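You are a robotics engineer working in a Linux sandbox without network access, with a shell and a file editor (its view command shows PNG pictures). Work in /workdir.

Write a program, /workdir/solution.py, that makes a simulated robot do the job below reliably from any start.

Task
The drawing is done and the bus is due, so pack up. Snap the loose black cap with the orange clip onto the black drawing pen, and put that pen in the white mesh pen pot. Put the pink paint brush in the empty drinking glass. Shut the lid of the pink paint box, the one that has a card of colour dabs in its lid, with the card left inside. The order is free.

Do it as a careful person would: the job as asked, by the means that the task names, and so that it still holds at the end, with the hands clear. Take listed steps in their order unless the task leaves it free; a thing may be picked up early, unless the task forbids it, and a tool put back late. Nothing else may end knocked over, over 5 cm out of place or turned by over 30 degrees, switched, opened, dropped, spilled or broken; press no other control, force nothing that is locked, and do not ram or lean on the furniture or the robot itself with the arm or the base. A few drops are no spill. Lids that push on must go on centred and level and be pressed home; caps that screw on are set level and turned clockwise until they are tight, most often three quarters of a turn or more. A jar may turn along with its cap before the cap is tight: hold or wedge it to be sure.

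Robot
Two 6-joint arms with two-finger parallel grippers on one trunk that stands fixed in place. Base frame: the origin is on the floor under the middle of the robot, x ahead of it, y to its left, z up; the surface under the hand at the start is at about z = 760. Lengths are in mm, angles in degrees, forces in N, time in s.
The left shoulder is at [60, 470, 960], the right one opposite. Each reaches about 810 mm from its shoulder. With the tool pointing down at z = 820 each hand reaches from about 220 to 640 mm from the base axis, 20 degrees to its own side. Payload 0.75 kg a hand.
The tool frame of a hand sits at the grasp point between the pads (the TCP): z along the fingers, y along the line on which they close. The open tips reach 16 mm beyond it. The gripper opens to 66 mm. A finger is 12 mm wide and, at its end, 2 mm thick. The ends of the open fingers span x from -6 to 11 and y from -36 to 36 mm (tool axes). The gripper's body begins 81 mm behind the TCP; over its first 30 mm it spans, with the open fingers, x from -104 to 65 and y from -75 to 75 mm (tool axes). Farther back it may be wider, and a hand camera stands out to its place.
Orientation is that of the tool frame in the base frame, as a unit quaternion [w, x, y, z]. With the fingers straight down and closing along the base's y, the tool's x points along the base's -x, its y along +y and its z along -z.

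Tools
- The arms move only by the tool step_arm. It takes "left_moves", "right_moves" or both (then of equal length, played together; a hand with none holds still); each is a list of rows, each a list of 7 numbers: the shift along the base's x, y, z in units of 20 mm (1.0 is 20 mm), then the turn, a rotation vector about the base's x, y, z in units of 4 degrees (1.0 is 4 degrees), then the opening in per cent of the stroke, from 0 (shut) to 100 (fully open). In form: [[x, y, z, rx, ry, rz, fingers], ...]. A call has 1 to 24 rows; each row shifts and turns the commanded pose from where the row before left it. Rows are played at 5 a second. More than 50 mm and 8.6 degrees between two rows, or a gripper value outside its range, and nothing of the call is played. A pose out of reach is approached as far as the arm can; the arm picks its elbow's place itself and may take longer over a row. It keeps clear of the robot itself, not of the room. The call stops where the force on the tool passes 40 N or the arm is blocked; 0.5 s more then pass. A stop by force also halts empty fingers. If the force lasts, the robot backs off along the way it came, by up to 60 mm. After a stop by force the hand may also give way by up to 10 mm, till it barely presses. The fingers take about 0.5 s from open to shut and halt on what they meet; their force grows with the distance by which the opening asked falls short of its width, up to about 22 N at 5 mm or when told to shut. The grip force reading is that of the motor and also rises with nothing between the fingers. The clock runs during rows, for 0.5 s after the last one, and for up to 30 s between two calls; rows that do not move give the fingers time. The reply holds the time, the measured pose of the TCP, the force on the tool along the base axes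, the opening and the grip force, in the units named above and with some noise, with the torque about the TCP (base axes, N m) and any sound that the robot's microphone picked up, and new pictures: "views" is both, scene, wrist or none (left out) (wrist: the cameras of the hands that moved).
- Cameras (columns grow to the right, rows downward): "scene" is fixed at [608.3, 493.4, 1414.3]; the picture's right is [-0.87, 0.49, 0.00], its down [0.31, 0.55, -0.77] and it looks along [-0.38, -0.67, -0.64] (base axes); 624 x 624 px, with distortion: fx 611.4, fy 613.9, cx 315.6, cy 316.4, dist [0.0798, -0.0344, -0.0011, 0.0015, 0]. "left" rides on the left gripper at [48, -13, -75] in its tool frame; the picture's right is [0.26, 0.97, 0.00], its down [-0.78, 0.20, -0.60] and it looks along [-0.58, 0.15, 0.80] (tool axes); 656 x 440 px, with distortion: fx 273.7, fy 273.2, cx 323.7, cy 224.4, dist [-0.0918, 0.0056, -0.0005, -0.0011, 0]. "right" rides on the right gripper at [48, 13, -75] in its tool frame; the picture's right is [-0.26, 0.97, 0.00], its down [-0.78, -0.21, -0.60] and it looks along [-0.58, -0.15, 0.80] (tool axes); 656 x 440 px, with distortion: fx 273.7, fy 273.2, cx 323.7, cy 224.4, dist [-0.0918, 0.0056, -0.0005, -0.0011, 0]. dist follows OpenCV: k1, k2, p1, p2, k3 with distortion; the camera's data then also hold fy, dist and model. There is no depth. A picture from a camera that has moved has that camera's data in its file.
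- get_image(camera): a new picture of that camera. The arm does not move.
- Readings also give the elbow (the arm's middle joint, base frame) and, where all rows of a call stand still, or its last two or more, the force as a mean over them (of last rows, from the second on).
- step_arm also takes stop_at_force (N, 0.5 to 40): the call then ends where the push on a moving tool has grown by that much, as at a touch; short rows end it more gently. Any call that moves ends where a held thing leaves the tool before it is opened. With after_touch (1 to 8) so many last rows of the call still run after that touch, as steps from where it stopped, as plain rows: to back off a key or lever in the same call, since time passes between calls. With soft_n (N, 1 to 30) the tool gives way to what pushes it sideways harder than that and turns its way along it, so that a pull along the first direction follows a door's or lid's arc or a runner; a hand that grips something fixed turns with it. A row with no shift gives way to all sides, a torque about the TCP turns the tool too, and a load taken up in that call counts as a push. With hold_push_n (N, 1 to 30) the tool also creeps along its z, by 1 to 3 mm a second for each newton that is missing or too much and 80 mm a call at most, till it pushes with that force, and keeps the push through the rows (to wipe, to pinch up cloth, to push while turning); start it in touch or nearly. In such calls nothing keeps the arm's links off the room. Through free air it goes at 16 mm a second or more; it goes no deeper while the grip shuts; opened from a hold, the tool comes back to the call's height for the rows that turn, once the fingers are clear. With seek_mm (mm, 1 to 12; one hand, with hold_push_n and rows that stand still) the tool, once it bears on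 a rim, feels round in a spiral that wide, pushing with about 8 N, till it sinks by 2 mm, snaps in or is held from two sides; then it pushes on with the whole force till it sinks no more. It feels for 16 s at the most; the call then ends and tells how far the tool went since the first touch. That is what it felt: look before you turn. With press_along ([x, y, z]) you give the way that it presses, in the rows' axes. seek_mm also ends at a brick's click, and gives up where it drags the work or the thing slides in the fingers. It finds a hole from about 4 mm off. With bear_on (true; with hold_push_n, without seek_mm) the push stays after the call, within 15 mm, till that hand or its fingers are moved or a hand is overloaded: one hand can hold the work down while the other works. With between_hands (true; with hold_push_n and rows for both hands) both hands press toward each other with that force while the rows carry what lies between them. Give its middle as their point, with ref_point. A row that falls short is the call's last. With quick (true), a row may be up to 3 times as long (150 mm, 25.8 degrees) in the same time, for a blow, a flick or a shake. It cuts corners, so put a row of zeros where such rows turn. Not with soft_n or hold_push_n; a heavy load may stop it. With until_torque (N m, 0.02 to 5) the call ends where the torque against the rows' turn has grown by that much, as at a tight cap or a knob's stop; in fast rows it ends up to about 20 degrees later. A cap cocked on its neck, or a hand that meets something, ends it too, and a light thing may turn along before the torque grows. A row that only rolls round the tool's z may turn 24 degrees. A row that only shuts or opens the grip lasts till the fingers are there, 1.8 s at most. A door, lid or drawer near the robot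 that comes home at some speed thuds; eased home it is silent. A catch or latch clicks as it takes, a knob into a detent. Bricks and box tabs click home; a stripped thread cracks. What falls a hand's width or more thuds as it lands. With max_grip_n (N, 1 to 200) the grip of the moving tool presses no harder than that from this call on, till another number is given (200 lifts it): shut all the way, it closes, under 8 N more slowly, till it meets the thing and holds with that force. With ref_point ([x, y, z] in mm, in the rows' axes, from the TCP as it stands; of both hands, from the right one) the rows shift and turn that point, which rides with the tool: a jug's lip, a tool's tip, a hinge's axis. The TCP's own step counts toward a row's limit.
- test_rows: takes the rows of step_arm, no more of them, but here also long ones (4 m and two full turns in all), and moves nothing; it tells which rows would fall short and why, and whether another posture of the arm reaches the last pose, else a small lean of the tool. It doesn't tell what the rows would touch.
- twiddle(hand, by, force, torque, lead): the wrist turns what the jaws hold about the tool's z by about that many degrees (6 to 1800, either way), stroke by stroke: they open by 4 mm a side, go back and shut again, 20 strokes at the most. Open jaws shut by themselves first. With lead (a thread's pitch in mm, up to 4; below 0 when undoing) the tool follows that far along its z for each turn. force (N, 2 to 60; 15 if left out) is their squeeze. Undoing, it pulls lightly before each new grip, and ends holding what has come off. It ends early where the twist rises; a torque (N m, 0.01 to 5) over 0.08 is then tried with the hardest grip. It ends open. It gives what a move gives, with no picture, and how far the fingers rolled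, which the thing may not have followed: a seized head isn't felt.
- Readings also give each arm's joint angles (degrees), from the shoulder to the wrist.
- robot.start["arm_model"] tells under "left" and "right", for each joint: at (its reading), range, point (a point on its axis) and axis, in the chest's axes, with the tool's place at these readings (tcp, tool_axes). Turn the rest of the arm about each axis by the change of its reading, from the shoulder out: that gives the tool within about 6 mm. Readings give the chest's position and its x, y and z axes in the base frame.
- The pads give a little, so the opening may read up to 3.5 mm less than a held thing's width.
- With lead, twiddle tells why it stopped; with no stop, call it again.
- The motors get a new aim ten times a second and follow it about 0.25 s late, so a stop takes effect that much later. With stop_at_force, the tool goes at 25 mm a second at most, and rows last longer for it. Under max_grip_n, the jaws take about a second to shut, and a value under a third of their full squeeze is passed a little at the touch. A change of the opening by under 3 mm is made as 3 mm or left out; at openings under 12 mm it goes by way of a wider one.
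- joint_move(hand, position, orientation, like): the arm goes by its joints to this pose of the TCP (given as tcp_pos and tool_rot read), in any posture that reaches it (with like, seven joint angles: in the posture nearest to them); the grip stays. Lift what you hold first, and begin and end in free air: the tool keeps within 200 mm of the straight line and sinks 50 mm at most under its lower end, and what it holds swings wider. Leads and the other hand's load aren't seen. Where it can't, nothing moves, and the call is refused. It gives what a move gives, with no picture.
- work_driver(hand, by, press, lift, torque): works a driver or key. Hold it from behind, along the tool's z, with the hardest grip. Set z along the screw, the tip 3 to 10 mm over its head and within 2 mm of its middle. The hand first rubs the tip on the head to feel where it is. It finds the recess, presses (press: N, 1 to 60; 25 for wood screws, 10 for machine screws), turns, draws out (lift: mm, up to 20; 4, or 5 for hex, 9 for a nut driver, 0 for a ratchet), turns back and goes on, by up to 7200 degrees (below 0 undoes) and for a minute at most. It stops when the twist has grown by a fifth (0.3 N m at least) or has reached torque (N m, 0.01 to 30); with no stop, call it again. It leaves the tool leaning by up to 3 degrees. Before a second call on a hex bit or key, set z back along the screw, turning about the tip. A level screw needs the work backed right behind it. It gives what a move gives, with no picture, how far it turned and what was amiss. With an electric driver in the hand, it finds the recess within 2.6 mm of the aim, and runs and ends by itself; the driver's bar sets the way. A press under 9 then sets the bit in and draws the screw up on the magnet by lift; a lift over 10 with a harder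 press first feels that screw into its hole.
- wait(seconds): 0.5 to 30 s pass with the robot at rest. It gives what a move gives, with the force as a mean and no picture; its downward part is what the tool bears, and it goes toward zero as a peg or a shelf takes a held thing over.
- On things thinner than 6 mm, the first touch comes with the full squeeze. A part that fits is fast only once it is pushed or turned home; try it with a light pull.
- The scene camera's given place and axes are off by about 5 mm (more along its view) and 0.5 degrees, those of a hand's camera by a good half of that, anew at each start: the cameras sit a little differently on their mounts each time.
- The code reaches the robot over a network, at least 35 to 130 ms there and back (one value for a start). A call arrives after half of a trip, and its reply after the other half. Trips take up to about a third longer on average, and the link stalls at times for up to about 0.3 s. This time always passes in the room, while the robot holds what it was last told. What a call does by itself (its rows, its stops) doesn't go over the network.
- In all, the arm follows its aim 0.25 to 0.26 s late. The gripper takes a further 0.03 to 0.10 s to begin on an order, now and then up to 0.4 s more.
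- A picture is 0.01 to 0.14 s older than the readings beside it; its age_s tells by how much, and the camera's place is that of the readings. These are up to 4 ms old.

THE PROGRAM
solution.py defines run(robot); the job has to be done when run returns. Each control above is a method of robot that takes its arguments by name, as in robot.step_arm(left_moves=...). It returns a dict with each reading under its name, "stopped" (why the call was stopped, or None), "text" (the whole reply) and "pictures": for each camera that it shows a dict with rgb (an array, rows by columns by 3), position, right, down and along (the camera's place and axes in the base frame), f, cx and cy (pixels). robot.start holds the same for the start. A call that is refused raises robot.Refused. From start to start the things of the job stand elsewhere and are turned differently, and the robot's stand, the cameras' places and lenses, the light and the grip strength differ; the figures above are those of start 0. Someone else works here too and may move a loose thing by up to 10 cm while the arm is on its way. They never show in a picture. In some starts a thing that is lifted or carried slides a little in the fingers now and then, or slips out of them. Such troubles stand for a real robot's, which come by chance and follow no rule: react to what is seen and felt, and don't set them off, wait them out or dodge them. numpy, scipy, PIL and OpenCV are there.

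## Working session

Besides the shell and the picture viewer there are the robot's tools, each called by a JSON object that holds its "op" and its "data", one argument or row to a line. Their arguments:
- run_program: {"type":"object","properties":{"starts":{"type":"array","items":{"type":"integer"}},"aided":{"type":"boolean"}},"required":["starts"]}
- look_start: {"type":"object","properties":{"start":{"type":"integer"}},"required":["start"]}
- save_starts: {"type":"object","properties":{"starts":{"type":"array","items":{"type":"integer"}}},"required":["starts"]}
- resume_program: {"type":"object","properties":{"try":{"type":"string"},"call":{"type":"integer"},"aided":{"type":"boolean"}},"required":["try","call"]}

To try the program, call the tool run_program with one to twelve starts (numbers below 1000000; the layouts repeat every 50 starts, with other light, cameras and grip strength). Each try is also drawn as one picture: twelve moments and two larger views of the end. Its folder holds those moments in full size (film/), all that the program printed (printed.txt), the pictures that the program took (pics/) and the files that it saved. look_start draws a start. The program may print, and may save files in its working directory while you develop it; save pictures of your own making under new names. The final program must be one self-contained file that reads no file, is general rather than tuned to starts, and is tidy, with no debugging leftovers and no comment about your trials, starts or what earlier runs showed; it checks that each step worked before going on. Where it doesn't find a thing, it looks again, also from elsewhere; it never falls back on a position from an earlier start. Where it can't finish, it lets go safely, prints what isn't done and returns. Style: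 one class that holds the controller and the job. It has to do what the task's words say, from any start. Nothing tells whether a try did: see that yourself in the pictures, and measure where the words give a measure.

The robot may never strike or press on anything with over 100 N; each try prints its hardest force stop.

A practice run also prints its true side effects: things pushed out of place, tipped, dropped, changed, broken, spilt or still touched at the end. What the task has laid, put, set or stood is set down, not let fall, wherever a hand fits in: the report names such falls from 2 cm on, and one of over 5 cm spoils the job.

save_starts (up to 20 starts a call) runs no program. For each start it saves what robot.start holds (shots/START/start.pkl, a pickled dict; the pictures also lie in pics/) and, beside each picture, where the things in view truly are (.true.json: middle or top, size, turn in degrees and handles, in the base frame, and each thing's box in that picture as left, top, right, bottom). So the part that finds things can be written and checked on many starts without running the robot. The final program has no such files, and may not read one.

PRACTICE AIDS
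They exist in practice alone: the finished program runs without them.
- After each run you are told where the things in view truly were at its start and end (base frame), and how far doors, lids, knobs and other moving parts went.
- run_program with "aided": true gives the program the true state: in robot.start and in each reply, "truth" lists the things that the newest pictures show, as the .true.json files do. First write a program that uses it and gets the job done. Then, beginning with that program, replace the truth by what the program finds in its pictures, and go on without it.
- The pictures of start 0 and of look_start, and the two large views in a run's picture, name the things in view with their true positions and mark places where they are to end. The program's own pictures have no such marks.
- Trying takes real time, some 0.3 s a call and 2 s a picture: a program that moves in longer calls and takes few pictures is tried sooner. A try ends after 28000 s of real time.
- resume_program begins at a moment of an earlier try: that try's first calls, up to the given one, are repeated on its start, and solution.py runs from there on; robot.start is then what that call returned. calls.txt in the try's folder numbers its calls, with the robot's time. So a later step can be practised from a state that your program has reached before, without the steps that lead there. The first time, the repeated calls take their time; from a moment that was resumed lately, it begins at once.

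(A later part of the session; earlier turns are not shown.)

```bash
cd /workdir/dev/parts && cat 50_find.py
```

```text
    # ------------------------------------------------------ finding the things

    def from_above(self, views, low, high, height, step):
        """A level grid, and for each view its feature maps on that grid and their weights."""
        grid = self.level_grid(low, high, height, step)
        layers = []
        for view in views:
            maps = self.sample(view, view.maps, grid)
            seen = cv2.erode(maps[..., SEEN], np.ones((3, 3))) > 0.99
            layers.append((maps, seen * np.minimum(1, (200 / np.linalg.norm(grid - view.place, axis=2)) ** 2)))
        return grid, layers

    def work_area(self):
        return [self.lane.front - 100, self.lane.right], [self.lane.front + 350, self.lane.left]

    def locate_vessel(self, name, views, low, high, trusted=False):
        """Where, between two corners, views show a circle of edges at the height of a vessel's rim most clearly."""
        kind, step = VESSELS[name], 1.5
        grid, layers = self.from_above(views, np.subtract(low[:2], 45), np.add(high[:2], 45),
                                       TABLE + kind.rim_height, step)
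        edges, black, weights = 0, 0, 0
        for maps, weight in layers:
            weight = weight > 0 if trusted else weight
            along_x, along_y = np.gradient(maps[..., TONE], step)
            slope = along_x + 1j * along_y
            edges += weight * slope ** 2 / (abs(slope) ** 2 + 0.015 ** 2)
            black += weight * maps[..., BLACK]
            weights += weight
        offset = step * (np.arange(-32, 33)[:, None] + 1j * np.arange(-32, 33))
        band = np.exp(-((abs(offset) - kind.rim) / kind.band) ** 2)
        band /= band.sum()
        radial = band * np.exp(2j * np.angle(offset))

        def round_rim(image, kernel):
            return cv2.filter2D(image.astype(np.float32), -1, kernel, borderType=cv2.BORDER_CONSTANT)

        total = round_rim(weights, band) + 0.25
        score = (round_rim(edges.real, radial.real) + round_rim(edges.imag, radial.imag)) / total
        score -= blur(score, 8)
        white = round_rim(weights - black, band) / total
        score *= white > 0.6 if name == "pot" else 1
        if name == "glass" and "pot" in self.vessels:
            score *= np.linalg.norm(grid[..., :2] - self.vessels["pot"].place[:2], axis=2) > 60
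        grid, score, total = (image[30:-30, 30:-30] for image in (grid, score, total))
        best = np.unravel_index(score.argmax(), score.shape)
        return Record(place=np.r_[grid[best][:2], TABLE], score=score[best], seen=total[best] - 0.25)

    def vessel_moved(self, name, views):
        """Whether views show that a vessel is no longer where it was."""
        place = self.vessels[name].place
        views = [view for view in views if angle_between(view.place - place - VESSELS[name].height * Z, Z) < 70]
        if not views:
            return False
        here, around = (self.locate_vessel(name, views, place - reach, place + reach, True) for reach in (9, 120))
        elsewhere = around.score > here.score + 0.12
        return self.alarm(name, here.seen > 0.7 and (here.score < 0.14 or elsewhere)
                          or around.seen > 0.7 and around.score > 0.28 and elsewhere)

    def alarm(self, name, seems_moved):
        """Whether to believe a glance that a thing has moved: not if closer looks keep finding it in place."""
        self.alarms[name] += bool(seems_moved)
        return seems_moved and self.alarms[name] <= 3

    def rod_evidence(self, name, views, ends, axes):
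        """How well the views bear out each pose of a slim thing: by its outline and by its mark.

        Each of the two comes as a sum and as the most that the sum could be.
        """
        kind = RODS[name]
        stations, radii = kind.profile
        along = np.linspace(stations[0], stations[-1], 3 * int(min(kind.length / 7, 14))).reshape(-1, 3)
        radius = np.interp(along, stations, radii)[..., None]
        axis = axes[:, None, None, :, 2]
        spine = ends[:, None, None] + along[..., None] * axis
        colour, first, last, stand_off = kind.mark
        on_and_off = np.r_[np.linspace(first, last, 12), first - 8, first - 5, last + 5, last + 8]
        marks = ends[:, None] + on_and_off[:, None] * axes[:, None, :, 2] + stand_off * axes[:, None, :, 0]
        sums = np.zeros((4, len(ends)))
        for view in views:
            sight = spine[:, len(along) // 2, None, :1] - view.place
            distance = np.linalg.norm(sight, axis=-1, keepdims=True)
            sight /= distance
            across = np.cross(axis, sight)
            across /= np.linalg.norm(across, axis=-1, keepdims=True) + 1e-9
            upward = np.cross(sight, across)
            gap = 0.3 + 1.2 * distance / view.focal[0]
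            pairs = [[spine + side * (radius + way * gap) * across for side in (-1, 1)] for way in (-1, 1)]
            bulge = kind.radius * abs((sight * axis).sum(-1, keepdims=True))
            for points, way in zip(pairs, (-1, 1)):
                points += [ends[:, None, None] + end * kind.length * axis
                           + (2 * end - 1) * (bulge + way * gap) * upward
                           + np.array([[-0.4], [0], [0.4]]) * radii[-end] * across for end in kind.ends]
            inner, outer = (self.sample(view, view.maps, np.concatenate(points, axis=1)) for points in pairs)
            weight = np.minimum(1, 200 / distance.ravel()) ** 2
            seen = np.minimum(inner, outer)[..., SEEN].min(-1) > 0.99
            seen = seen * np.r_[np.ones(2 * len(along)), np.full(len(kind.ends), 2)] * weight[:, None]
            contrast = abs((outer - inner)[..., TONE].mean(-1))
            black = 1
            if "pen" in name:
                body = self.sample(view, view.maps, spine + [[-0.5], [0], [0.5]] * radius * across)
                black = 1 - 2.5 * np.median((1 - body[..., BLACK]) * body[..., SEEN], axis=-1).mean(1)
            mark = self.sample(view, view.maps, marks)
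            shown = mark[..., colour] * mark[..., SEEN]
            shown = np.maximum(shown[:, :12].mean(1) - 0.7 * (stand_off == 0) * shown[:, 12:].mean(1), 0)
            facing = np.clip(1.5 - stand_off / 3 * (sight[:, 0, 0] * axes[:, :, 0]).sum(1), 0, 1) * weight
            sums += [black * (seen * contrast / (contrast + 0.25)).sum(1), seen.sum(1),
                     facing * shown, facing * mark[:, :12, SEEN].mean(1)]
        return sums

    def rod_scores(self, name, views, ends, axes, expected=False):
        """One score for each pose. Where the thing is expected, its mark may well be hidden."""
        outline, outline_most, mark, mark_most = self.rod_evidence(name, views, ends, axes)
        doubt = 2 + min(RODS[name].length, 130) / 20
        return (outline / (outline_most + doubt) - 0.1) * (0.25 + np.sqrt((mark + 0.1 * expected) / (mark_most + 0.15)))

    def narrow_down(self, scores, start, spread):
        """The values near a start to which scores(), which takes many at once, gives the most."""
        middle, spread = np.array(start, float), np.array(spread, float)
        for _ in range(9):
            values = middle + spread * self.random.normal(size=(150, len(middle)))
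            values[0] = middle
            best = values[np.argsort(-scores(values))[:15]]
            middle, spread = best.mean(0), 0.35 * spread + 0.8 * best.std(0)
        return middle[None]

    def fit_rod(self, name, views, poses, start, spread, expected=False):
        """The best of the ends and axes that poses() makes from values near a start."""
        def scores(values):
            return self.rod_scores(name, views, *poses(values), expected)

        values = self.narrow_down(scores, start, spread)
        ends, axes = poses(values)
        return Record(name=name, end=ends[0], axes=axes[0], score=scores(values)[0], sure=False)

    def locate_rod(self, name, views, low, high):
        """Poses at which views show a slim thing on the table, lying or (the cap) standing, the best first."""
        kind = RODS[name]
        colour, first, last, stand_off = kind.mark
        anchor = np.array([stand_off, 0, (first + last) / 2])
        views = [self.without_hidden(view) for view in views]
        found = []
        for standing in (True, False) if name == "cap" else (False,):
            def poses(values):
                """From x and y of the mark's middle, the heading, and the roll about the thing's axis."""
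                tilt = np.full(len(values), 0 if standing else 90)
                axes = Rotation.from_euler("ZYZ", np.c_[values[:, 2], tilt, values[:, 3]], degrees=True).as_matrix()
                ends = np.c_[values[:, :2] - (axes @ anchor)[:, :2],
                             np.full(len(values), TABLE + (0 if standing else kind.radius))]
                return ends, axes

            rolls = (100, 180, 260) if stand_off and not standing else (0,)
            seeds = self.mark_spots(name, views, low, high, TABLE + (anchor[2] if standing else kind.radius))
            tries = np.array([[*seed, yaw, roll] for seed in seeds for yaw in range(0, 360, 3) for roll in rolls])
            scores = self.rod_scores(name, views, *poses(tries)).reshape(len(seeds), -1)
            for best in np.argsort(-scores.max(1))[:4]:
                start = tries.reshape(len(seeds), -1, 4)[best, scores[best].argmax()]
                if not stand_off:  # the spot may lie anywhere along the thing
                    slid = np.array([start + [*slide * heading(start[2])[:2], way, 0]
                                     for slide in range(-130, 131, 2) for way in (0, 180)])
                    start = slid[self.rod_scores(name, views, *poses(slid)).argmax()]
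                spread = [2, 2, 20, 0] if standing else [2, 2, 200 / kind.length, 25 * (stand_off > 0)]
                found.append(self.fit_rod(name, views, poses, start, spread))
        return sorted(found, key=lambda rod: -rod.score)

    def without_hidden(self, view):
        """A view in which the table behind the vessels and the box's lid counts as not seen."""
        hinge, axes = self.lid_frame(self.box, self.box.lid)
        corners = itertools.product((0, -LID_LENGTH), (-BOX_HALF[1], BOX_HALF[1]), (0, LID_THICK))
        solids = [hinge + np.array(list(corners)) @ axes.T]
        for name, vessel in self.vessels.items():
            kind = VESSELS[name]
            solids.append([vessel.place + radius * heading(angle) + height * Z for angle in range(0, 360, 20)
                           for radius, height in ((kind.foot + 8, 0), (kind.radius + 3, kind.height))])
        mask = view.maps[..., SEEN].copy()
        for points in solids:
            self.cover(view, mask, np.array(points))
        return Record(**{**vars(view), "maps": np.dstack([view.maps[..., :SEEN], mask])})

    def mark_spots(self, name, views, low, high, height):
        """The places at this height where the views agree best on a small spot of the colour of a thing's mark."""
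        grid, layers = self.from_above(views, low, high, height, 1.5)
        total = sum(weight for _, weight in layers) + 0.3
        spots = blur(sum(weight * maps[..., RODS[name].mark[0]] for maps, weight in layers) / total, 1.2)
        spots -= 1.5 * blur(spots, 8)
        local = (grid - self.box.place) @ turn(Z, self.box.yaw)
        spots[(abs(local[..., :2]) < BOX_HALF).all(-1)] = -1
        brush = self.rods.get("brush")
        if brush and name != "brush" and brush.score > RODS["brush"].sure:
            spots[self.rod_distance(brush, grid * [1, 1, 0] + TABLE * Z) < 9] = -1
        seeds = []
        for _ in range(24):
            row, column = np.unravel_index(spots.argmax(), spots.shape)
            seeds.append(grid[row, column, :2])
            spots[max(row - 12, 0):row + 13, max(column - 12, 0):column + 13] = -1
        return seeds

    def close_views(self, point, facing=np.zeros(3)):
        """Pictures of a point from near by and not from behind, by an empty hand if one gets there."""
        hands = sorted(HANDS, key=lambda hand: np.linalg.norm(point - self.arm[hand].shoulder)
                       + 400 * bool(self.arm[hand].load))
        views = []
        for distances, hand in itertools.product(((140, 230), (230, 330)), hands):
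            if len(views) < 2:
                self.make_way(self.other(hand), point)
                views += self.look_at(hand, point, distances, 3,
                                      lambda sight: sight[2] < -0.6 and sight @ facing < 0.1)
        return views

    def find_vessel(self, name):
        """Looks closely at where a vessel was last seen and, if it is gone, all over the table.

        Gives the last views.
        """
        guess = self.vessels.get(name)
        for _ in range(5):
            if not guess:
                self.vessels.pop(name, None)
                guess = self.locate_vessel(name, self.survey(), *self.work_area())
            views = self.close_views(guess.place + VESSELS[name].height * Z)
            if not views:
                raise Trouble("no hand gets a view of the %s" % name)
            found = self.locate_vessel(name, views, guess.place - 120, guess.place + 120)
            if found.score < 0.2:
                guess = None
                continue
            moved = np.linalg.norm(found.place - guess.place) > 20
            self.vessels[name] = guess = found
            if not moved and found.score > 0.24:
                return views
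        raise Trouble("the %s was not found" % name)

    def find_rod(self, name):
        """Looks closely at where a slim thing was last seen and, if it is gone, all over the table."""
        kind = RODS[name]
        guesses = [self.rods[name]] if name in self.rods else []
        if guesses and guesses[0].sure:
            return guesses[0]
        surveys = 0
        for _ in range(10):
            if not guesses:
                if surveys == 2:
                    break
                surveys += 1
                guesses = self.locate_rod(name, self.survey(), *self.work_area())[:3]
            guess = guesses.pop(0)
            place = self.middle(guess)
            views = self.close_views(place, guess.axes[:, 0] * (guess.score > 0 and guess.axes[2, 2] > 0.7))
            for vessel in list(self.vessels):
                if vessel not in self.stood.values() and self.vessel_moved(vessel, views):
                    self.find_vessel(vessel)
            if views:
                found = self.locate_rod(name, views, place - 170, place + 170)[0]
                if found.score > kind.sure and np.linalg.norm(self.middle(found) - place) < 30:
                    self.rods[name], found.sure = found, True
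                    self.stood.pop(name, None)
                    return found
                if found.score > max(0.6 * kind.sure, guess.score * (np.linalg.norm(found.end - guess.end) < 10)):
                    guesses.insert(0, found)
        self.rods.pop(name, None)
        raise Trouble("the %s was not found" % name)

    def rod_moved(self, rod, view):
        """Whether a view shows that a slim thing is no longer where it was found on the table."""
        def poses(values):
            return rod.end + np.c_[values, np.zeros(len(values))], np.tile(rod.axes, (len(values), 1, 1))

        seen = self.fit_rod(rod.name, [view], poses, [0, 0], [1, 1], True)
        return self.alarm(rod.name, seen.score < 0.06 or np.linalg.norm(seen.end - rod.end) > 4.5)

    def streak_in(self, vessel_name, views):
        """How clearly views show a streak from a vessel's floor to its rim: dark in the pot, pink in the glass."""
        place, kind = self.vessels[vessel_name].place, VESSELS[vessel_name]
        images = [np.dstack([-2.5 * blur(view.maps[..., TONE], 1) if vessel_name == "pot"
                             else 2 * view.maps[..., PINK], view.maps[..., SEEN]]) for view in views]

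        def scores(values):
            """From the bearings of its foot and of where it leans on the rim, and how far out the foot is."""
            foot, rim = (place + np.c_[reach * np.cos(angle), reach * np.sin(angle), 0 * angle + height]
                         for angle, reach, height in ((values[:, 0], values[:, 2], kind.floor),
                                                      (values[:, 1], kind.rim - 6, kind.height)))
            spine = np.linspace(foot, rim, 12, axis=1)
            total, count = 0, 4
            for view, image in zip(views, images):
                across = np.cross(rim - foot, foot - view.place)[:, None]
                across *= 9 / np.linalg.norm(across, axis=2, keepdims=True)
                left, middle, right = (self.sample(view, image, spine + side * across) for side in (-1, 0, 1))
                seen = (left * middle * right)[..., 1]
                total += (seen * np.clip(middle - np.maximum(left, right), -0.5, 1)[..., 0]).sum(1)
                count += seen.sum(1)
            return total / count

        tries = self.random.uniform(0, [2 * np.pi, 2 * np.pi, kind.foot], (10000, 3))
        return scores(self.narrow_down(scores, tries[scores(tries).argmax()], [0.1, 0.05, 2]))[0]

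    def fit_load(self, load, tcp, axes, views):
        """How views show a load to lie between the pads; most likely it has hardly moved."""
        axis = load.axes[:, 2]
        along = (PAD - load.end) @ axis

        def poses(values):
            """From the slide along the load, its shifts across and towards a pad, and its swivel."""
            swivel = Rotation.from_rotvec(values[:, 3:] * Y, degrees=True).as_matrix()
            pivot = load.end * [1, 0, 1] + along * axis + values[:, 1:3] @ [np.cross(Y, axis), Y]
            ends = pivot - (along + values[:, :1]) * (swivel @ axis)
            return tcp + ends @ axes.T, axes @ swivel @ load.axes

        def scores(values):
            return (self.rod_support(load.name, views, *poses(values))
                    - 0.3 * np.log1p((values / [2, 1.5, 0.5, 3]) ** 2).sum(1))

        spreads = np.array([[1.5, 1, 0.5, 2.5], [4, 2, 0.5, 6], [12, 5, 0.5, 18], [4, 2, 0.5, 60]])
        tries = self.random.normal(size=(6000, 4)) * np.tile(spreads, (1500, 1))
        values = np.vstack([self.narrow_down(scores, start, [2, 0.7, 0.4, 1.5])
                            for start in tries[np.argsort(-scores(tries))[:3]]])
        best = scores(values).argmax()
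        ends, turned = poses(values)
        return Record(name=load.name, end=ends[best], axes=turned[best], score=scores(values)[best])

    def rod_support(self, name, views, ends, axes):
        """The evidence for each pose of a slim thing that is known to be there, less what chance would give."""
        outline, outline_most, mark, mark_most = self.rod_evidence(name, views, ends, axes)
        return outline - 0.2 * outline_most + 5 * (mark - 0.1 * mark_most)

    def measure_load(self, hand, views):
        """Notes how a load lies between the pads, as these views show it; tells whether they do so clearly."""
        seen = self.fit_load(self.arm[hand].load, *self.pose(hand), views)
        if seen.score > 0:
            self.arm[hand].load = self.as_load(seen, *self.pose(hand))
        return seen.score > 3

    def inspect(self, hand, target):
        """Measures a load with its hand's camera and with the other one, aimed at a point."""
        closing = self.pose(hand)[1][:, 1]
        views = [self.look(hand, hand)]
        for distances, squareness in (((130, 210), 0.65), ((130, 300), 0.4)):
            views += self.look_at(self.other(hand), target, distances, 2, shown=hand,
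                                  accept=lambda sight: sight[2] < -0.25 and abs(sight @ closing) > squareness)
            if self.measure_load(hand, views):
                break
```

```bash
cd /workdir/dev/parts && cat 60_hand.py
```

```text
    # ------------------------------------------------------- taking and giving

    @staticmethod
    def grasp_load(name, grasps, choice, along, slant):
        """A slim thing in tool axes, at the best place of the pads. Three numbers
        from 0 to 1 choose one of the grasps and the values within its ranges."""
        alongs, slants = grasps[min(int(choice * len(grasps)), len(grasps) - 1)]
        axes = turn(Y, -np.interp(slant, [0, 1], slants))
        return Record(name=name, end=PAD - np.interp(along, [0, 1], alongs) * axes[:, 2], axes=axes)

    @staticmethod
    def off_the_table(tcp, axes):
        """The nearest place, without a shift towards a pad, at which the open fingers do not reach into the table."""
        corners = np.array([[PAD[0] + x, y * PICK_OPENING / 2, TIP] for x in (-6, 6) for y in (-1, 1)])
        upward = Z - axes[:, 1] * axes[2, 1]
        return tcp + upward / upward[2] * max(0, TABLE - (tcp + corners @ axes.T)[:, 2].min())

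    def holder_of(self, name):
        return next((hand for hand, arm in self.arm.items() if arm.load and arm.load.name == name), None)

    def plan_pick(self, hand, rod, grasps):
        """How a hand can take a slim thing off the table; None if it cannot. The pads keep off the cap's clip."""
        axis = rod.axes[:, 2]
        standing = axis[2] > 0.7
        square = rod.axes[:, 1] if standing else np.cross(Z, axis)

        def rate(choice, along, slant, roll, flip):
            load = self.grasp_load(rod.name, grasps, choice, along, slant)
            tcp, axes = self.carrying(load, rod.end, axis, turn(axis, roll + 180 * (flip > 0)) @ square)
            if axes[2, 2] > -0.5:
                return None
            tcp = self.off_the_table(tcp, axes)
            poses = [(tcp - RETREAT * axes[:, 2], axes), (tcp, axes)]
            plan = self.ease(hand, poses, PICK_OPENING, [rod.name, "table", "arm", "load"])
            if plan:
                plan.score -= abs(roll) / 2 + 5 * abs(slant - 0.5)
            return plan

        for roll in (18, 90) if standing else (18,):
            plan = self.best_of(rate, [0, 0, 0, -roll, -1], [1, 1, 1, roll, 1], 900)
            if plan:
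                return plan
        return None

    def pick(self, rod, plan):
        """Takes a slim thing off the table, after a last look at it."""
        hand, (above, (tcp, axes)) = plan.hand, plan.poses
        rod.sure = False
        self.make_way(self.other(hand), tcp)
        if not self.ease(hand, plan.poses, PICK_OPENING, [rod.name, "table"]):
            raise Trouble("the way to the %s is blocked" % rod.name)
        self.grip(hand, PICK_OPENING)
        self.travel(hand, plan.postures[0], 1.5)
        if self.rod_moved(rod, self.look(hand)):
            raise Trouble("the %s is no longer where it was" % rod.name)
        if rod.axes[2, 2] > 0.7:
            self.glide(hand, tcp, axes, step=5, tolerance=1)
            self.relax(hand)
        else:
            narrow = 2 * RODS[rod.name].radius + 5
            rise = (PICK_OPENING - narrow) / 2 * abs(axes[2, 1])  # of the lower finger, as it closes that far
            self.glide(hand, tcp - 2.2 * Z, axes, step=5)
            self.grip(hand, narrow)
            self.glide(hand, tcp - (2.2 + rise) * Z, axes)
        taken = self.take_hold(hand, rod)
        if taken:
            self.homes.setdefault(rod.name, self.middle(rod))
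            del self.rods[rod.name]
        self.glide(hand, *above)
        if not taken:
            raise Trouble("the %s hand missed the %s" % (hand, rod.name))

    def take_hold(self, hand, rod):
        """Shuts the fingers on a slim thing, and opens them again if they do not come to its width."""
        fits = -4.5 < self.grip(hand, 0) - 2 * RODS[rod.name].radius < 3
        if fits:
            self.arm[hand].load, self.arm[hand].passing = self.as_load(rod, *self.pose(hand)), False
            self.relax(hand)
        else:
            self.grip(hand, PICK_OPENING)
        return fits

    def let_go(self, hand, passed_on=False):
        """Opens the fingers and draws them back along themselves."""
        self.relax(hand)
        if passed_on:
            self.arm[hand].load = None
        else:
            self.write_off(hand)
        self.grip(hand, PICK_OPENING)
        self.back_off(hand)
        if passed_on:
            with contextlib.suppress(Trouble):
                self.park(hand)

    def back_off(self, hand):
        tcp, axes = self.pose(hand)
        self.glide(hand, tcp - RETREAT * axes[:, 2], step=6)

    def set_down(self, hand):
        """Lays a hand's load on a free spot near to where it was taken from. The cap may stand."""
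        load = self.arm[hand].load
        kind, home = RODS[load.name], self.homes[load.name]

        def rate(x, y, yaw, tilt, spin):
            standing = load.name == "cap" and tilt < 90
            axis = Z if standing else turn(Z, yaw) @ turn(Y, tilt)[:, 2]
            middle = np.array([x, y, TABLE + abs(axis[2]) * kind.length / 2 + kind.radius * (not standing)])
            tcp, axes = self.carrying(load, middle - axis * kind.length / 2, axis,
                                      turn(axis, spin) @ heading(yaw + 90))
            if axes[2, 2] > -0.4:
                return None
            tcp = self.off_the_table(tcp, axes)
            poses = [(tcp + 35 * Z, axes), (tcp, axes), (tcp - RETREAT * axes[:, 2], axes)]
            plan = self.ease(hand, poses, PICK_OPENING, ["table", "arm"], 8)
            if plan:
                above = np.c_[middle + 50 * Z + np.outer([-0.4, 0, 0.4], axis * kind.length), np.zeros(3)]
                plan.score += min(self.room_gaps(above, RODS).min(), 90) / 2 - np.linalg.norm(middle - home) / 5
                plan.score -= 30 * abs(axes[2, 1]) + abs(tilt - 90) * (not standing)
            return plan

        plan = self.best_of(rate, [self.lane.front + 20, max(home[1] - 250, self.lane.right + 260), -180, 65, -180],
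                            [self.lane.front + 200, home[1] + 250, 180, 115, 180], 4000)
        if not plan:
            raise Trouble("there is no room to set the %s down" % load.name)
        self.make_way(self.other(hand), plan.poses[1][0])
        self.travel(hand, plan.postures[0], 1.5)
        self.glide(hand, *plan.poses[1], step=4)
        self.let_go(hand)

    def plan_meeting(self, holder, held, second_load, capping):
        """Postures in which both hands have hold of one slim thing, low over the table.

        To cap the pen, the thing is upright and the second hand comes down along
        it, closing across the first so that neither part can swivel away. Else
        the second hand comes along its own fingers, open.
        """
        mover = self.other(holder)
        length = RODS[held.name].length

        def rate(x, y, z, yaw, tilt, spin, twist, *grasp):
            axis = turn(Z, yaw) @ turn(Y, tilt)[:, 2]
            end = np.array([x, y, z + abs(axis[2]) * length / 2]) - axis * length / 2
            closing = turn(axis, spin) @ heading(yaw + 90)
            pose = self.carrying(held, end, axis, closing)
            if self.joint_margin(holder, self.inverse(holder, *pose)) < 6:
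                return None
            skew = 0.45 * (abs(twist) - 90) * capping
            load = second_load(*grasp)
            tcp, axes = self.carrying(load, end, axis,
                                      turn(axis, np.sign(twist) * (90 + skew) if capping else twist) @ closing)
            back = -axis * (CAP_DEPTH + 25) if capping else -axes[:, 2] * RETREAT
            second = self.ease(mover, [(tcp + back, axes), (tcp, axes), (tcp - 0.3 * capping * back, axes)],
                               PICK_OPENING, ["arm"], 15)
            first = second and self.ease(holder, [pose, (pose[0] - RETREAT * pose[1][:, 2], pose[1])],
                                         PICK_OPENING, ["arm"], 15)
            if not first:
                return None
            gap = min(self.sphere_gap(self.spheres(holder, a, 20, False), self.spheres(mover, b, 20, False))
                      for a, b in itertools.product(first.postures, second.postures[:2]))
            if gap < 6:
                return None
            over_box = np.clip(y - self.box.place[1] + 140, 0, 100)
            score = (first.score + second.score + min(gap, 18) - (z - TABLE) / 12 - over_box / 15 - abs(skew) / 8
                     - capping * (180 - tilt) / 2.5 - max(self.lane.front + 50 - x, 0) / 5)
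            return Record(score=score, holder=first, mover=second, load=load)

        low = [self.lane.front - 10, -120, TABLE + 25, -180, 155 if capping else 40, -180, -180, 0, 0, 0]
        high = [self.lane.front + 110, 150, TABLE + 200, 180, 180 if capping else 140, 180, 180, 1, 1, 1]
        return self.best_of(rate, low, high, 9000)

    def hand_over(self, giver, grasps):
        """Passes a load to the other hand, which takes it by one of these grasps."""
        taker, name = self.other(giver), self.arm[giver].load.name
        if self.arm[taker].load:
            self.set_down(taker)
        plan = grasps and self.plan_meeting(giver, self.arm[giver].load,
                                            lambda *grasp: self.grasp_load(name, grasps, *grasp), False)
        if not plan:
            self.set_down(giver)
            raise Trouble("the hands cannot meet to pass the %s on" % name)
        self.park(taker)
        self.travel(giver, plan.holder.postures[0])
        self.relax(giver)
        self.inspect(giver, plan.mover.poses[1][0])
        rod = self.held(giver)
        tcp, axes = self.carrying(plan.load, rod.end, rod.axes[:, 2], plan.mover.poses[1][1][:, 1])
        self.grip(taker, PICK_OPENING)
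        self.travel(taker, self.inverse(taker, tcp - RETREAT * axes[:, 2], axes), 1.5)
        self.glide(taker, tcp, axes, step=5, tolerance=1)
        self.relax(taker)
        if not self.take_hold(taker, rod):
            self.back_off(taker)
            raise Trouble("the %s hand missed the %s" % (taker, name))
        self.let_go(giver, passed_on=True)

    def fetch(self, name, grasps):
        """Gets a slim thing into a hand, by one of the grasps given for that hand; tells which hand.

        If need be, it is first taken otherwise, and passed on or laid in the open.
        """
        if not self.holder_of(name):
            rod = self.find_rod(name)
            ways = [(hand, grasps[hand], False) for hand in grasps]
            ways += [(self.other(hand), PASSING_GRASPS.get(name), True) for hand in grasps if grasps[hand]]
            ways += [(hand, ANY_GRASPS[name], True) for hand in HANDS]
            for hand, choice, passing in ways:
                plan = choice and self.plan_pick(hand, rod, choice)
                if plan:
                    break
            else:
                rod.sure = False
                raise Trouble("no hand reaches the %s" % name)
            if self.arm[hand].load:
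                self.set_down(hand)
            self.pick(rod, plan)
            self.arm[hand].passing = passing
        hand = self.holder_of(name)
        if self.arm[hand].passing or hand not in grasps:
            self.hand_over(hand, grasps.get(self.other(hand)))
        return self.holder_of(name)
```

```bash
cd /workdir/dev/parts && cat 70_job.py; cat ../trial.py ../faulty.py
```

```text
    # --------------------------------------------------------------- the job

    def take_stock(self):
        """Calibrates the arms and finds everything."""
        self.find_box()
        self.calibrate()
        views = self.survey()
        for name in VESSELS:
            vessel = self.locate_vessel(name, views, *self.work_area())
            if vessel.score > 0.22:
                self.vessels[name] = vessel
            else:
                self.find_vessel(name)
        for name in ("brush", "pen", "cap"):
            self.rods[name] = self.locate_rod(name, views, *self.work_area())[0]

    def shut_lid(self):
        """Swings the lid over with shut fingers and presses it home, while the other hand watches the box."""
        hand = min(HANDS, key=lambda hand: np.linalg.norm(self.box.place - self.arm[hand].shoulder))
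        box_axes = turn(Z, self.box.yaw)

        def arc(tilt, lean, along, count):
            axes = box_axes @ turn(X, tilt) @ turn(Y, lean) @ frame(-Z, -X)
            lids = [self.lid_frame(self.box, angle) for angle in np.linspace(self.box.lid + 18, 0, count)]
            return [(hinge + lid @ [12 - LID_LENGTH, along, LID_THICK + 1] - axes @ [PAD[0], 0, TIP], axes)
                    for hinge, lid in lids]

        def rate(tilt, lean, along):
            poses = arc(tilt, lean, along, 5)
            plan = self.ease(hand, [(poses[0][0] + 40 * Z, poses[0][1]), *poses], 0, ["box", "arm"])
            if plan:
                plan.score -= abs(tilt) / 10 + abs(lean) / 5 + abs(along) / 4
            return plan

        plan = self.best_of(rate, [-45, -10, -25], [45, 5, 25], 200)
        plan = plan or self.best_of(rate, [-60, -45, -60], [60, 20, 60], 600)
        if not plan:
            raise Trouble("the lid is out of reach")
        self.park(hand)
        views = self.watch_over(plan, self.box.place + BOX_HEIGHT * Z, 280,
                                lambda sight: sight[2] < -0.5 and sight @ box_axes[:, 0] > 0.1)
        self.check_box(views)
        self.grip(hand, 0)
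        self.travel(hand, plan.postures[0])
        self.check_box([self.look(view.camera) for view in views])
        self.heard = ""
        poses = arc(*plan.values, 50)
        swung = self.glide(hand, *poses[0]) and self.follow(hand, [self.inverse(hand, *pose) for pose in poses[1:]])
        for force in range(4, 36, 4):
            if not swung or "click" in self.heard or not self.press({hand: -force * Z}):
                break
        tcp, _ = self.pose(hand)
        self.relax(hand)
        self.glide(hand, tcp + 50 * Z)
        if "click" not in self.heard:
            raise Trouble("the lid did not click shut")
        self.box.lid = 0.0

    def cap_pen(self):
        """Holds the pen nib up in one hand and pushes the cap on with the other."""
        cap_hand = self.holder_of("cap")
        if not cap_hand:
            cap = self.find_rod("cap")
            cap_hand = next((hand for hand in HANDS if self.plan_pick(hand, cap, GRASPS["cap"])), HANDS[0])
        pen_hand = self.fetch("pen", {self.other(cap_hand): GRASPS["pen"]})
        self.fetch("cap", {cap_hand: GRASPS["cap"]})
        pen, cap = self.arm[pen_hand], self.arm[cap_hand]
        plan = self.plan_meeting(pen_hand, self.capped(pen.load), lambda *_: self.capped(cap.load), True)
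        if not plan:
            self.empty_hands()
            raise Trouble("the hands cannot meet to cap the pen")
        self.make_way(cap_hand, plan.holder.poses[0][0])
        self.travel(pen_hand, plan.holder.postures[0])
        self.relax(pen_hand)
        self.inspect(pen_hand, self.held(pen_hand).end)
        self.heard = ""
        with contextlib.suppress(Slip):
            self.push_cap_on(cap_hand, plan.mover.poses[1][1][:, 1])
        if self.heard.rfind("snap") <= self.heard.rfind("pop"):
            if cap.load:
                self.set_down(cap_hand)  # it may have been pushed askew in the fingers
            raise Trouble("the cap did not snap on")
        for name in ("cap", "pen"):
            self.homes["capped pen"] = self.homes[name]
            if name in self.rods:
                self.rods["capped pen"] = Record(**vars(self.capped(self.rods.pop(name))), score=0, sure=False)
        for arm in (pen, cap):
            if arm.load:
                arm.load = self.capped(arm.load)
                self.rods.pop("capped pen", None)
        if pen.load and cap.load:
            self.let_go(pen_hand, passed_on=True)

    def push_cap_on(self, hand, closing):
        """Works the cap over the nib and presses harder and harder till it snaps; else draws it off again."""
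        holder = self.other(hand)
        if self.work_cap_over(hand, closing):
            for force in range(3, 37, 3):
                push = force * self.held(holder).axes[:, 2]
                astray = self.cap_mouth(hand)[2] > CAP_DEPTH + 8 or np.linalg.norm(self.cap_mouth(hand)[:2]) > 7
                if "snap" in self.heard or astray or not self.press({hand: push, holder: -push}):
                    break
            self.relax(*HANDS)
        if "snap" not in self.heard:
            back = (self.cap_mouth(hand)[2] + 30) * self.held(holder).axes[:, 2]
            self.glide(hand, self.pose(hand)[0] - back, step=4)

    def cap_mouth(self, hand):
        """Where the mouth of the cap in this hand is, in the axes of the pen in the other."""
        pen = self.held(self.other(hand))
        return (self.held(hand).end - pen.end) @ pen.axes

    def work_cap_over(self, hand, closing):
        """Lowers the cap over the nib, circling it lightly so that it finds its way past the barrel's shoulder.

        Where it sticks, it is lifted and tried a little aside. Tells whether it has got through.
        """
        load, pen = self.arm[hand].load, self.held(self.other(hand))

        def pose_at(depth, aside):
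            return self.carrying(load, pen.end + pen.axes @ (aside + depth * Z), -pen.axes[:, 2], closing)

        self.travel(hand, self.inverse(hand, *pose_at(-25, 0)))
        for radius, angle in zip((0, 2, 2, 2, 3, 3, 3), (0, 0, 120, 240, 60, 180, 300)):
            aside = radius * heading(angle)
            self.glide(hand, *pose_at(-7, aside), step=4)
            self.settle(hand, self.inverse(hand, *pose_at(-6, aside)), 0.8, load.end)
            self.glide(hand, *pose_at(4, aside), step=2)
            for top in range(4, 26, 2):
                depth = self.cap_mouth(hand)[2]
                if depth > 17:
                    return self.glide(hand, *pose_at(CAP_DEPTH - 4, self.cap_mouth(hand) * [0.5, 0.5, 0]), step=2)
                if depth < top - 5:
                    break
                parts = np.arange(1, 25) / 24
                widest = 3 + 0.6 * max(top - depth, 0) * (depth > 6)  # wider if the nib is in but it lags
                spiral = [pose_at(top + 2 * part, aside + radius * heading(1080 * part))
                          for part, radius in zip(parts, widest * (1 - parts if top % 4 else parts))]
                if not self.follow(hand, [self.inverse(hand, *pose) for pose in spiral]):
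                    return False
            self.glide(hand, *pose_at(-20, aside), step=4)
        return False

    @staticmethod
    def capped(part):
        """The capped pen that the pen or the cap is to be a part of."""
        length = RODS["cap"].length
        if part.name == "pen":
            return Record(name="capped pen", axes=part.axes, end=part.end - (length - CAP_DEPTH) * part.axes[:, 2])
        return Record(name="capped pen", axes=part.axes * [1, -1, -1], end=part.end + length * part.axes[:, 2])

    def plan_stow(self, hand, load, name, like=None):
        """How a hand can stand a load in a vessel, leaning towards the rim; None if it cannot.

        With an earlier plan, the new one keeps near to that and clear of the other arm.
        """
        vessel, kind, rod = self.vessels[name], VESSELS[name], RODS[load.name]
        first_down = (PAD - load.end) @ load.axes[:, 2] > rod.length / 2
        depth = kind.height - kind.floor
        ignore = [name, "table"] + ["arm"] * (not like) + ["load"] * (load is not self.arm[hand].load)

        def rate(yaw, lean, spin):
            up = turn(Z, yaw) @ turn(Y, lean)[:, 2]
            span = depth * np.tan(np.radians(lean))
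            spare = kind.foot + kind.rim - kind.band - 2 * rod.radius - span
            foot = vessel.place + (kind.floor + 2) * Z - heading(yaw) * (kind.foot - rod.radius - spare / 2)
            closing = turn(up, spin) @ heading(yaw + 90)
            tcp, axes = (self.carrying(load, foot, up, closing) if first_down
                         else self.carrying(load, foot + rod.length * up, -up, closing))
            entry = tcp + vessel.place + (kind.height + 25) * Z - foot
            plan = self.ease(hand, [(entry, axes), (tcp, axes), (tcp - RETREAT * axes[:, 2], axes)],
                             PICK_OPENING, ignore, 8)
            if not plan:
                return None
            spheres = self.spheres(hand, plan.postures[1], PICK_OPENING, loaded=False)
            outside = np.linalg.norm(spheres[:, :2] - vessel.place[:2], axis=1) - kind.rim
            wall = np.hypot(outside, np.maximum(spheres[:, 2] - TABLE - kind.height, 0))
            gap = (wall - kind.band - spheres[:, 3]).min()
            plan.score += min(gap, 12) - abs(lean - 17) / 2
            return plan if gap > 3 and axes[2, 2] < -0.15 else None

        if like:
            return self.best_of(rate, like.values - [8, 3, 8], like.values + [8, 2, 8], 150)
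        return self.best_of(rate, [-180, 6, -180], [180, 22, 180], 1200)

    def stow(self, name, vessel_name):
        """Stands a slim thing in a vessel."""
        views = self.find_vessel(vessel_name)
        if not self.stands_in(name, vessel_name, views):
            hand = self.holder_of(name)
            if hand and not self.plan_stow(hand, self.arm[hand].load, vessel_name):
                self.arm[hand].passing = True
            grasps = {hand: [grasp for grasp in GRASPS[name]
                             if self.plan_stow(hand, self.grasp_load(name, [grasp], 0, 0.5, 0.5), vessel_name)]
                      for hand in HANDS[::-1]}
            views = self.lower_into(self.fetch(name, grasps), vessel_name)
            if not self.stands_in(name, vessel_name, views):
                raise Trouble("the %s is not seen in the %s" % (name, vessel_name))
        self.rods.pop(name, None)

    def stands_in(self, name, vessel_name, views):
        """Whether a slim thing has left a hand over a vessel and views show it inside."""
        return self.stood.get(name) == vessel_name and self.streak_in(vessel_name, views) > 0.33

    def lower_into(self, hand, name):
        """Stands a hand's load in a vessel, while the other hand watches; gives views of the outcome."""
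        arm = self.arm[hand]
        plan = self.plan_stow(hand, arm.load, name)
        if not plan:
            raise Trouble("the %s hand does not reach the %s" % (hand, name))
        rim = self.vessels[name].place + VESSELS[name].height * Z
        self.make_way(hand, rim)
        views = self.watch_over(plan, rim + 20 * Z, 200, lambda sight: -0.85 < sight[2] < -0.4)
        cameras = [view.camera for view in views] + [hand]
        self.travel(hand, plan.postures[0])
        views = [self.look(camera, hand) for camera in cameras]
        if self.vessel_moved(name, views):
            raise Trouble("the %s has been moved" % name)
        self.measure_load(hand, views)
        plan = self.plan_stow(hand, arm.load, name, plan)
        if not plan:
            raise Trouble("the %s has turned in the fingers" % arm.load.name)
        entry, bottom, _ = plan.poses
        self.glide(hand, *entry, tolerance=1.5)
        lowered = self.glide(hand, *bottom, step=5, tolerance=1.5)
        if not lowered or self.vessel_moved(name, [self.look(camera) for camera in cameras]):
            self.glide(hand, *entry, step=5)
            raise Trouble("the %s did not go into the %s" % (arm.load.name, name))
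        self.let_go(hand)
        return [self.look(camera) for camera in cameras]

    def empty_hands(self):
        for hand in HANDS:
            if self.arm[hand].load:
                self.set_down(hand)

    def attempt(self, step, *things):
        """Repeats a step, which starts from however things stand, till it has worked; tells whether it has."""
        for _ in range(8):
            try:
                step(*things)
                return True
            except (Trouble, self.robot.Refused) as trouble:
                print("Trouble:", trouble)
                for arm in self.arm.values():
                    arm.adrift |= not isinstance(trouble, Trouble)
        return False

    def achieve(self, title, step, *things):
        """Does a part of the job, or else says so and puts down what the hands hold; tells which."""
        done = self.attempt(step, *things)
        if not done:
            print("Not done:", title)
            self.attempt(self.empty_hands)
        return done

    def work(self):
        if self.achieve("the whole job", self.take_stock):
            self.achieve("shutting the paint box", self.shut_lid)
            if self.achieve("capping the pen and putting it in the pot", self.cap_pen):
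                self.achieve("putting the pen in the pot", self.stow, "capped pen", "pot")
            self.achieve("putting the brush in the glass", self.stow, "brush", "glass")
        for hand in HANDS:
            self.attempt(self.park, hand)


def run(robot):
    PackUp(robot).work()
"""Logging subclass for aided trials: compares what the program finds with the truth."""
from exp import *
import core
KEY={'pen':'drawing pen','cap':'pen cap','brush':'round paint','capped pen':'drawing pen','pot':'pen pot','glass':'drinking'}
def pack(v):
    d=dict(vars(v)); d['rgb']=cv2.imencode('.png',v.rgb.astype(np.uint8))[1]; d['mask']=cv2.imencode('.png',v.maps[...,SEEN].astype(np.uint8))[1]; del d['maps']; return d
def unpack(d):
    v=Record(**d); v.rgb=cv2.imdecode(d['rgb'],1).astype(np.float32); v.maps=PackUp.features(v.rgb,cv2.imdecode(d['mask'],0).astype(np.float32)); return v
class Trial(getattr(core,'PackUp')):
    gauge=None; recent=None; count=0
    def tr(s,name):
        t=[t for n,t in s.robot.truth.items() if KEY.get(name,name) in n]; return t[0] if t else None
    def w(s,p): return s.gauge[0]+turn(Z,s.gauge[1])@(np.array(p,float)-s.gauge[2])
    def err(s,rod):
        t=s.tr(rod.name)
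        if not t or not s.gauge: return ''
        m=rod.end+rod.axes[:,2]*73 if rod.name=='capped pen' else s.middle(rod)
        tilt=angle_between(rod.axes[:,2],Z); tilt=min(tilt,180-tilt)
        return 'err %s tilt %.0f/%s'%(np.round(m-s.w(t['centre']),1),90-tilt if rod.name=='brush' else tilt,t['tilt'])
    def say(s,*a): log('%d t%.0f'%(s.robot.n,s.state['t']),*a)
    def keep(s,tag,**k):
        s.count+=1; t={n:(s.w(s.tr(n)['centre']) if s.gauge else None,s.tr(n)['yaw'],s.tr(n)['tilt']) for n in KEY if s.tr(n)}
        pickle.dump(dict(views=[pack(v) for v in s.recent or []],truth=t,box=s.box,lane=s.lane,vessels=s.vessels,**k),open('v%02d_%s.pkl'%(s.count,tag.replace(' ','')),'wb')); s.recent=[]
    def look(s,*a,**k):
        v=super().look(*a,**k); s.watch(); s.recent=(s.recent or [])+[v]; return v
    def calibrate(s):
        r=super().calibrate(); lid=s.tr('box lid')
        if lid: s.gauge=(s.box.place.copy(),s.box.yaw,np.array(lid['pivot'])-[60,80,22])
        s.say('box',s.box.place,round(s.box.yaw,1),s.box.lid); s.recent=[]; return r
    def take_stock(s):
        super().take_stock(); s.recent=[]; s.say('stock',*['%s %.2f'%(n,r.score) for n,r in {**s.vessels,**s.rods}.items()])
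    def find_rod(s,name):
        s.recent=[]
        try: r=super().find_rod(name)
        except Trouble: s.keep('lost_'+name); raise
        if s.recent: s.say('found',name,'%.2f'%r.score,s.err(r),len(s.recent),'views'); s.keep('find_'+name,rod=r)
        return r
    def find_vessel(s,name):
        s.recent=[]
        v=super().find_vessel(name); r=s.vessels[name]; t=s.tr(name); s.say('found',name,'%.2f'%r.score,t and s.gauge and np.round((r.place-s.w(t['centre']))[:2],1),len(s.recent),'views'); s.keep('find_'+name); return v
    def fit_rod(s,*a,**k):
        s.fitted=super().fit_rod(*a,**k); return s.fitted
    def rod_moved(s,rod,view):
        r=super().rod_moved(rod,view); s.say('  hover moved',r,'%.2f'%s.fitted.score,np.round(s.fitted.end-rod.end,1)); s.keep('hover_'+rod.name,rod=rod); return r
    def locate_vessel(s,*a):
        r=super().locate_vessel(*a); s.located=getattr(s,'located',[])[-1:]+[r]; return r
    def vessel_moved(s,name,views):
        r=super().vessel_moved(name,views)
        if views and (r or s.located[0].seen>.3): s.say('    check',name,bool(r),''.join(v.camera[0] for v in views),'here %.2f seen %.1f around %.2f seen %.1f'%(s.located[0].score,s.located[0].seen,s.located[1].score,s.located[1].seen))
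        return r
    def box_pose(s,g):
        r=super().box_pose(g)
        if s.gauge: s.say('    box seen',np.round(r[0]-s.box.place,1),'%.1f'%(r[1]-s.box.yaw),len(g.pans),'pans')
        return r
    def watch_over(s,plan,target,*a):
        v=super().watch_over(plan,target,*a); s.say('  watcher',[(x.camera,round(np.linalg.norm(x.place-target)),round(90-angle_between(x.place-target,Z))) for x in v]); return v
    def streak_in(s,*a):
        s.standing=super().streak_in(*a); return s.standing
    def stands_in(s,name,vn,views):
        r=super().stands_in(name,vn,views)
        if s.stood.get(name): s.say('  stands in',r,'%.2f'%getattr(s,'standing',-1)); s.recent=views; s.keep('in_'+vn,name=name)
        return r
    def set_down(s,h): s.say('  set down',h,s.arm[h].load.name); super().set_down(h)
    def push_cap_on(s,h,c):
        s.pushing=h
        try: super().push_cap_on(h,c)
        finally: s.pushing=None
    pushing=None
    def load_text(s,h):
        l=s.arm[h].load; a=l.axes[:,2]; al=(PAD-l.end)@a
        return 'along %.1f off %.1f slant %.1f'%(al,(l.end-PAD)@np.cross(Y,a)*-np.sign(a[0]),-np.degrees(np.arctan2(a[0],a[2])))
    def pick(s,rod,plan):
        s.say('  pick',rod.name,plan.hand,np.round(plan.values,1),'score %.0f'%plan.score,np.round(plan.postures[-1])); super().pick(rod,plan)
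        s.say('  picked',s.load_text(plan.hand),'width',s.state[plan.hand+'_grip_width'])
    places=None; inhand=None
    def command(s,aims):
        try: return super().command(aims)
        finally:
            s.watch()
            if s.pushing and all(a.load for a in s.arm.values()) and s.cap_mouth(s.pushing)[2]>0: s.depths=s.depths+[('%.0f' if len(aims.get(s.pushing,[]))==24 else '(%.0f)')%s.cap_mouth(s.pushing)[2]]
    depths=[]
    def work_cap_over(s,h,c):
        s.depths=[]; r=super().work_cap_over(h,c); s.say('    worked over',r,' '.join(s.depths),np.round(s.cap_mouth(h),1)); s.depths=[]; return r
    def press(s,forces):
        r=super().press(forces)
        if s.pushing and all(a.load for a in s.arm.values()): s.say('    press %.0f'%np.linalg.norm(forces.get(s.pushing,0)),np.round(s.cap_mouth(s.pushing),1),'nib z %.0f'%s.held(s.other(s.pushing)).end[2],'F',*[np.round(s.state[h+'_contact_force']) for h in HANDS])
        return r
    def watch(s):
        if not s.gauge: return
        if s.places is None: s.places={}; s.inhand={}
        now={t['name']:t for t in s.robot.last.get('truth') or []}
        for n,key in [*KEY.items(),('box','new paint box lid')]:
            t=[t for m,t in now.items() if key in m]
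            if not t or n=='capped pen': continue
            t=t[0]; c=s.w(t.get('pivot',t['centre'])); hs=[h for h in HANDS if s.arm[h].load and n in s.arm[h].load.name]
            if hs:
                s.places.pop(n,None); tcp,ax=s.pose(hs[0]); p=ax.T@(c-tcp); old=s.inhand.get((n,hs[0]))
                if old is None: s.inhand[n,hs[0]]=p
                elif np.linalg.norm(p-old)>3.5: s.say('    ~ SLID',n,hs[0],np.round(p-old,1),'down is',np.round(-ax[2],1)); s.inhand[n,hs[0]]=p
            else:
                for h in HANDS: s.inhand.pop((n,h),None)
                old=s.places.setdefault(n,c)
                if np.linalg.norm(c-old)>3: s.say('    ~ MOVED',n,np.round(c-old),'to',t['centre'],t.get('tilt')); s.places[n]=c
    def grip(s,h,o,**k):
        t0=s.pose(h)[0]; w=super().grip(h,o,**k); t1,a=s.pose(h); z=(t1+a@[2.3,0,16])[2]-TABLE
        if o==0 and z<22: s.say('    grip',h,w,'tip z %.1f'%z,'drift',np.round((t1-t0)@a,1))
        return w
    def fit_load(s,*a): s.seen=super().fit_load(*a); return s.seen
    def measure_load(s,h,views):
        s.recent=list(views); text=s.load_text(h); load=s.arm[h].load; clear=super().measure_load(h,views); tcp,ax=s.pose(h); before=Record(name=load.name,end=tcp+ax@load.end,axes=ax@load.axes)
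        s.say('  inspect',before.name,'%.1f'%s.seen.score,len(s.recent),'| was',text,s.err(before),'| now',s.load_text(h),s.err(s.held(h)))
        s.keep('inspect_'+before.name,rod=s.held(h),before=before,pose=s.pose(h),load=load); return clear
    def plan_meeting(s,*a):
        t0=time.process_time(); p=super().plan_meeting(*a); s.say('  meeting',p and (round(p.score),np.round(p.values[:7]))); return p
    def plan_stow(s,h,l,n,like=None):
        p=super().plan_stow(h,l,n,like)
        if l is s.arm[h].load: s.say('  plan_stow',h,p and (round(p.score),np.round(p.values)))
        return p
    def let_go(s,h,**k):
        l=s.arm[h].load; show=l and not k
        if show: r=s.held(h); s.say('  let go',h,l.name,s.tr(l.name) and s.tr(l.name).get('foot_top_z'),s.err(r))
        super().let_go(h,**k)
    def attempt(s,step,*a):
        def logged(*a):
            try: step(*a)
            except (Trouble,s.robot.Refused) as e: s.say('TROUBLE',step.__name__,*a,':',repr(e)); raise
        ok=super().attempt(logged,*a); s.recent=[]
        if step.__name__!='park' or not ok: s.say('DONE' if ok else 'FAILED',step.__name__,*a); save_state(s,step.__name__+''.join(a).replace(' ','')+'.state')
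        return ok
from trial import *
import json
class Faulty(Trial):
    """faults: [load name, nth long move with it, part of the way, None (drop) or [slide, off, swivel]]"""
    faults=(); counts=None
    def follow(s,h,path):
        l=s.arm[h].load
        if l and len(path)>9 and sys._getframe(1).f_code.co_name=='travel':
            s.counts=s.counts or collections.Counter(); s.counts[l.name]+=1
            for name,n,part,how in s.faults:
                if name==l.name and n==s.counts[name]:
                    if how:
                        a=l.axes[:,2]; R=turn(Y,how[2]); s.say('FAULT slide',name,how)
                        s.arm[h].load=Record(name=name,axes=R@l.axes,end=PAD+R@(l.end-PAD+how[0]*a+how[1]*np.cross(Y,a))); continue
                    k=max(1,int(part*len(path)))
                    if not super().follow(h,path[:k]): return False
                    s.say('FAULT drop',name,h,np.round(s.middle(s.held(h))),'in',sys._getframe(2).f_code.co_name)
                    s.note(s.robot.step_arm(**{h+'_moves':[[0,0,0,0,0,0,40]]*3+[[0,0,0,0,0,0,0]]*4})); s.check_loads()
                    return super().follow(h,path[k:] or path[-1:])
        return super().follow(h,path)
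def run(robot):
    plans=json.load(open('/tmp/faults.json')); job=Faulty(Spy(robot)); job.faults=plans[0]; json.dump(plans[1:],open('/tmp/faults.json','w'))
    log('FAULTS',job.faults); job.work()
```

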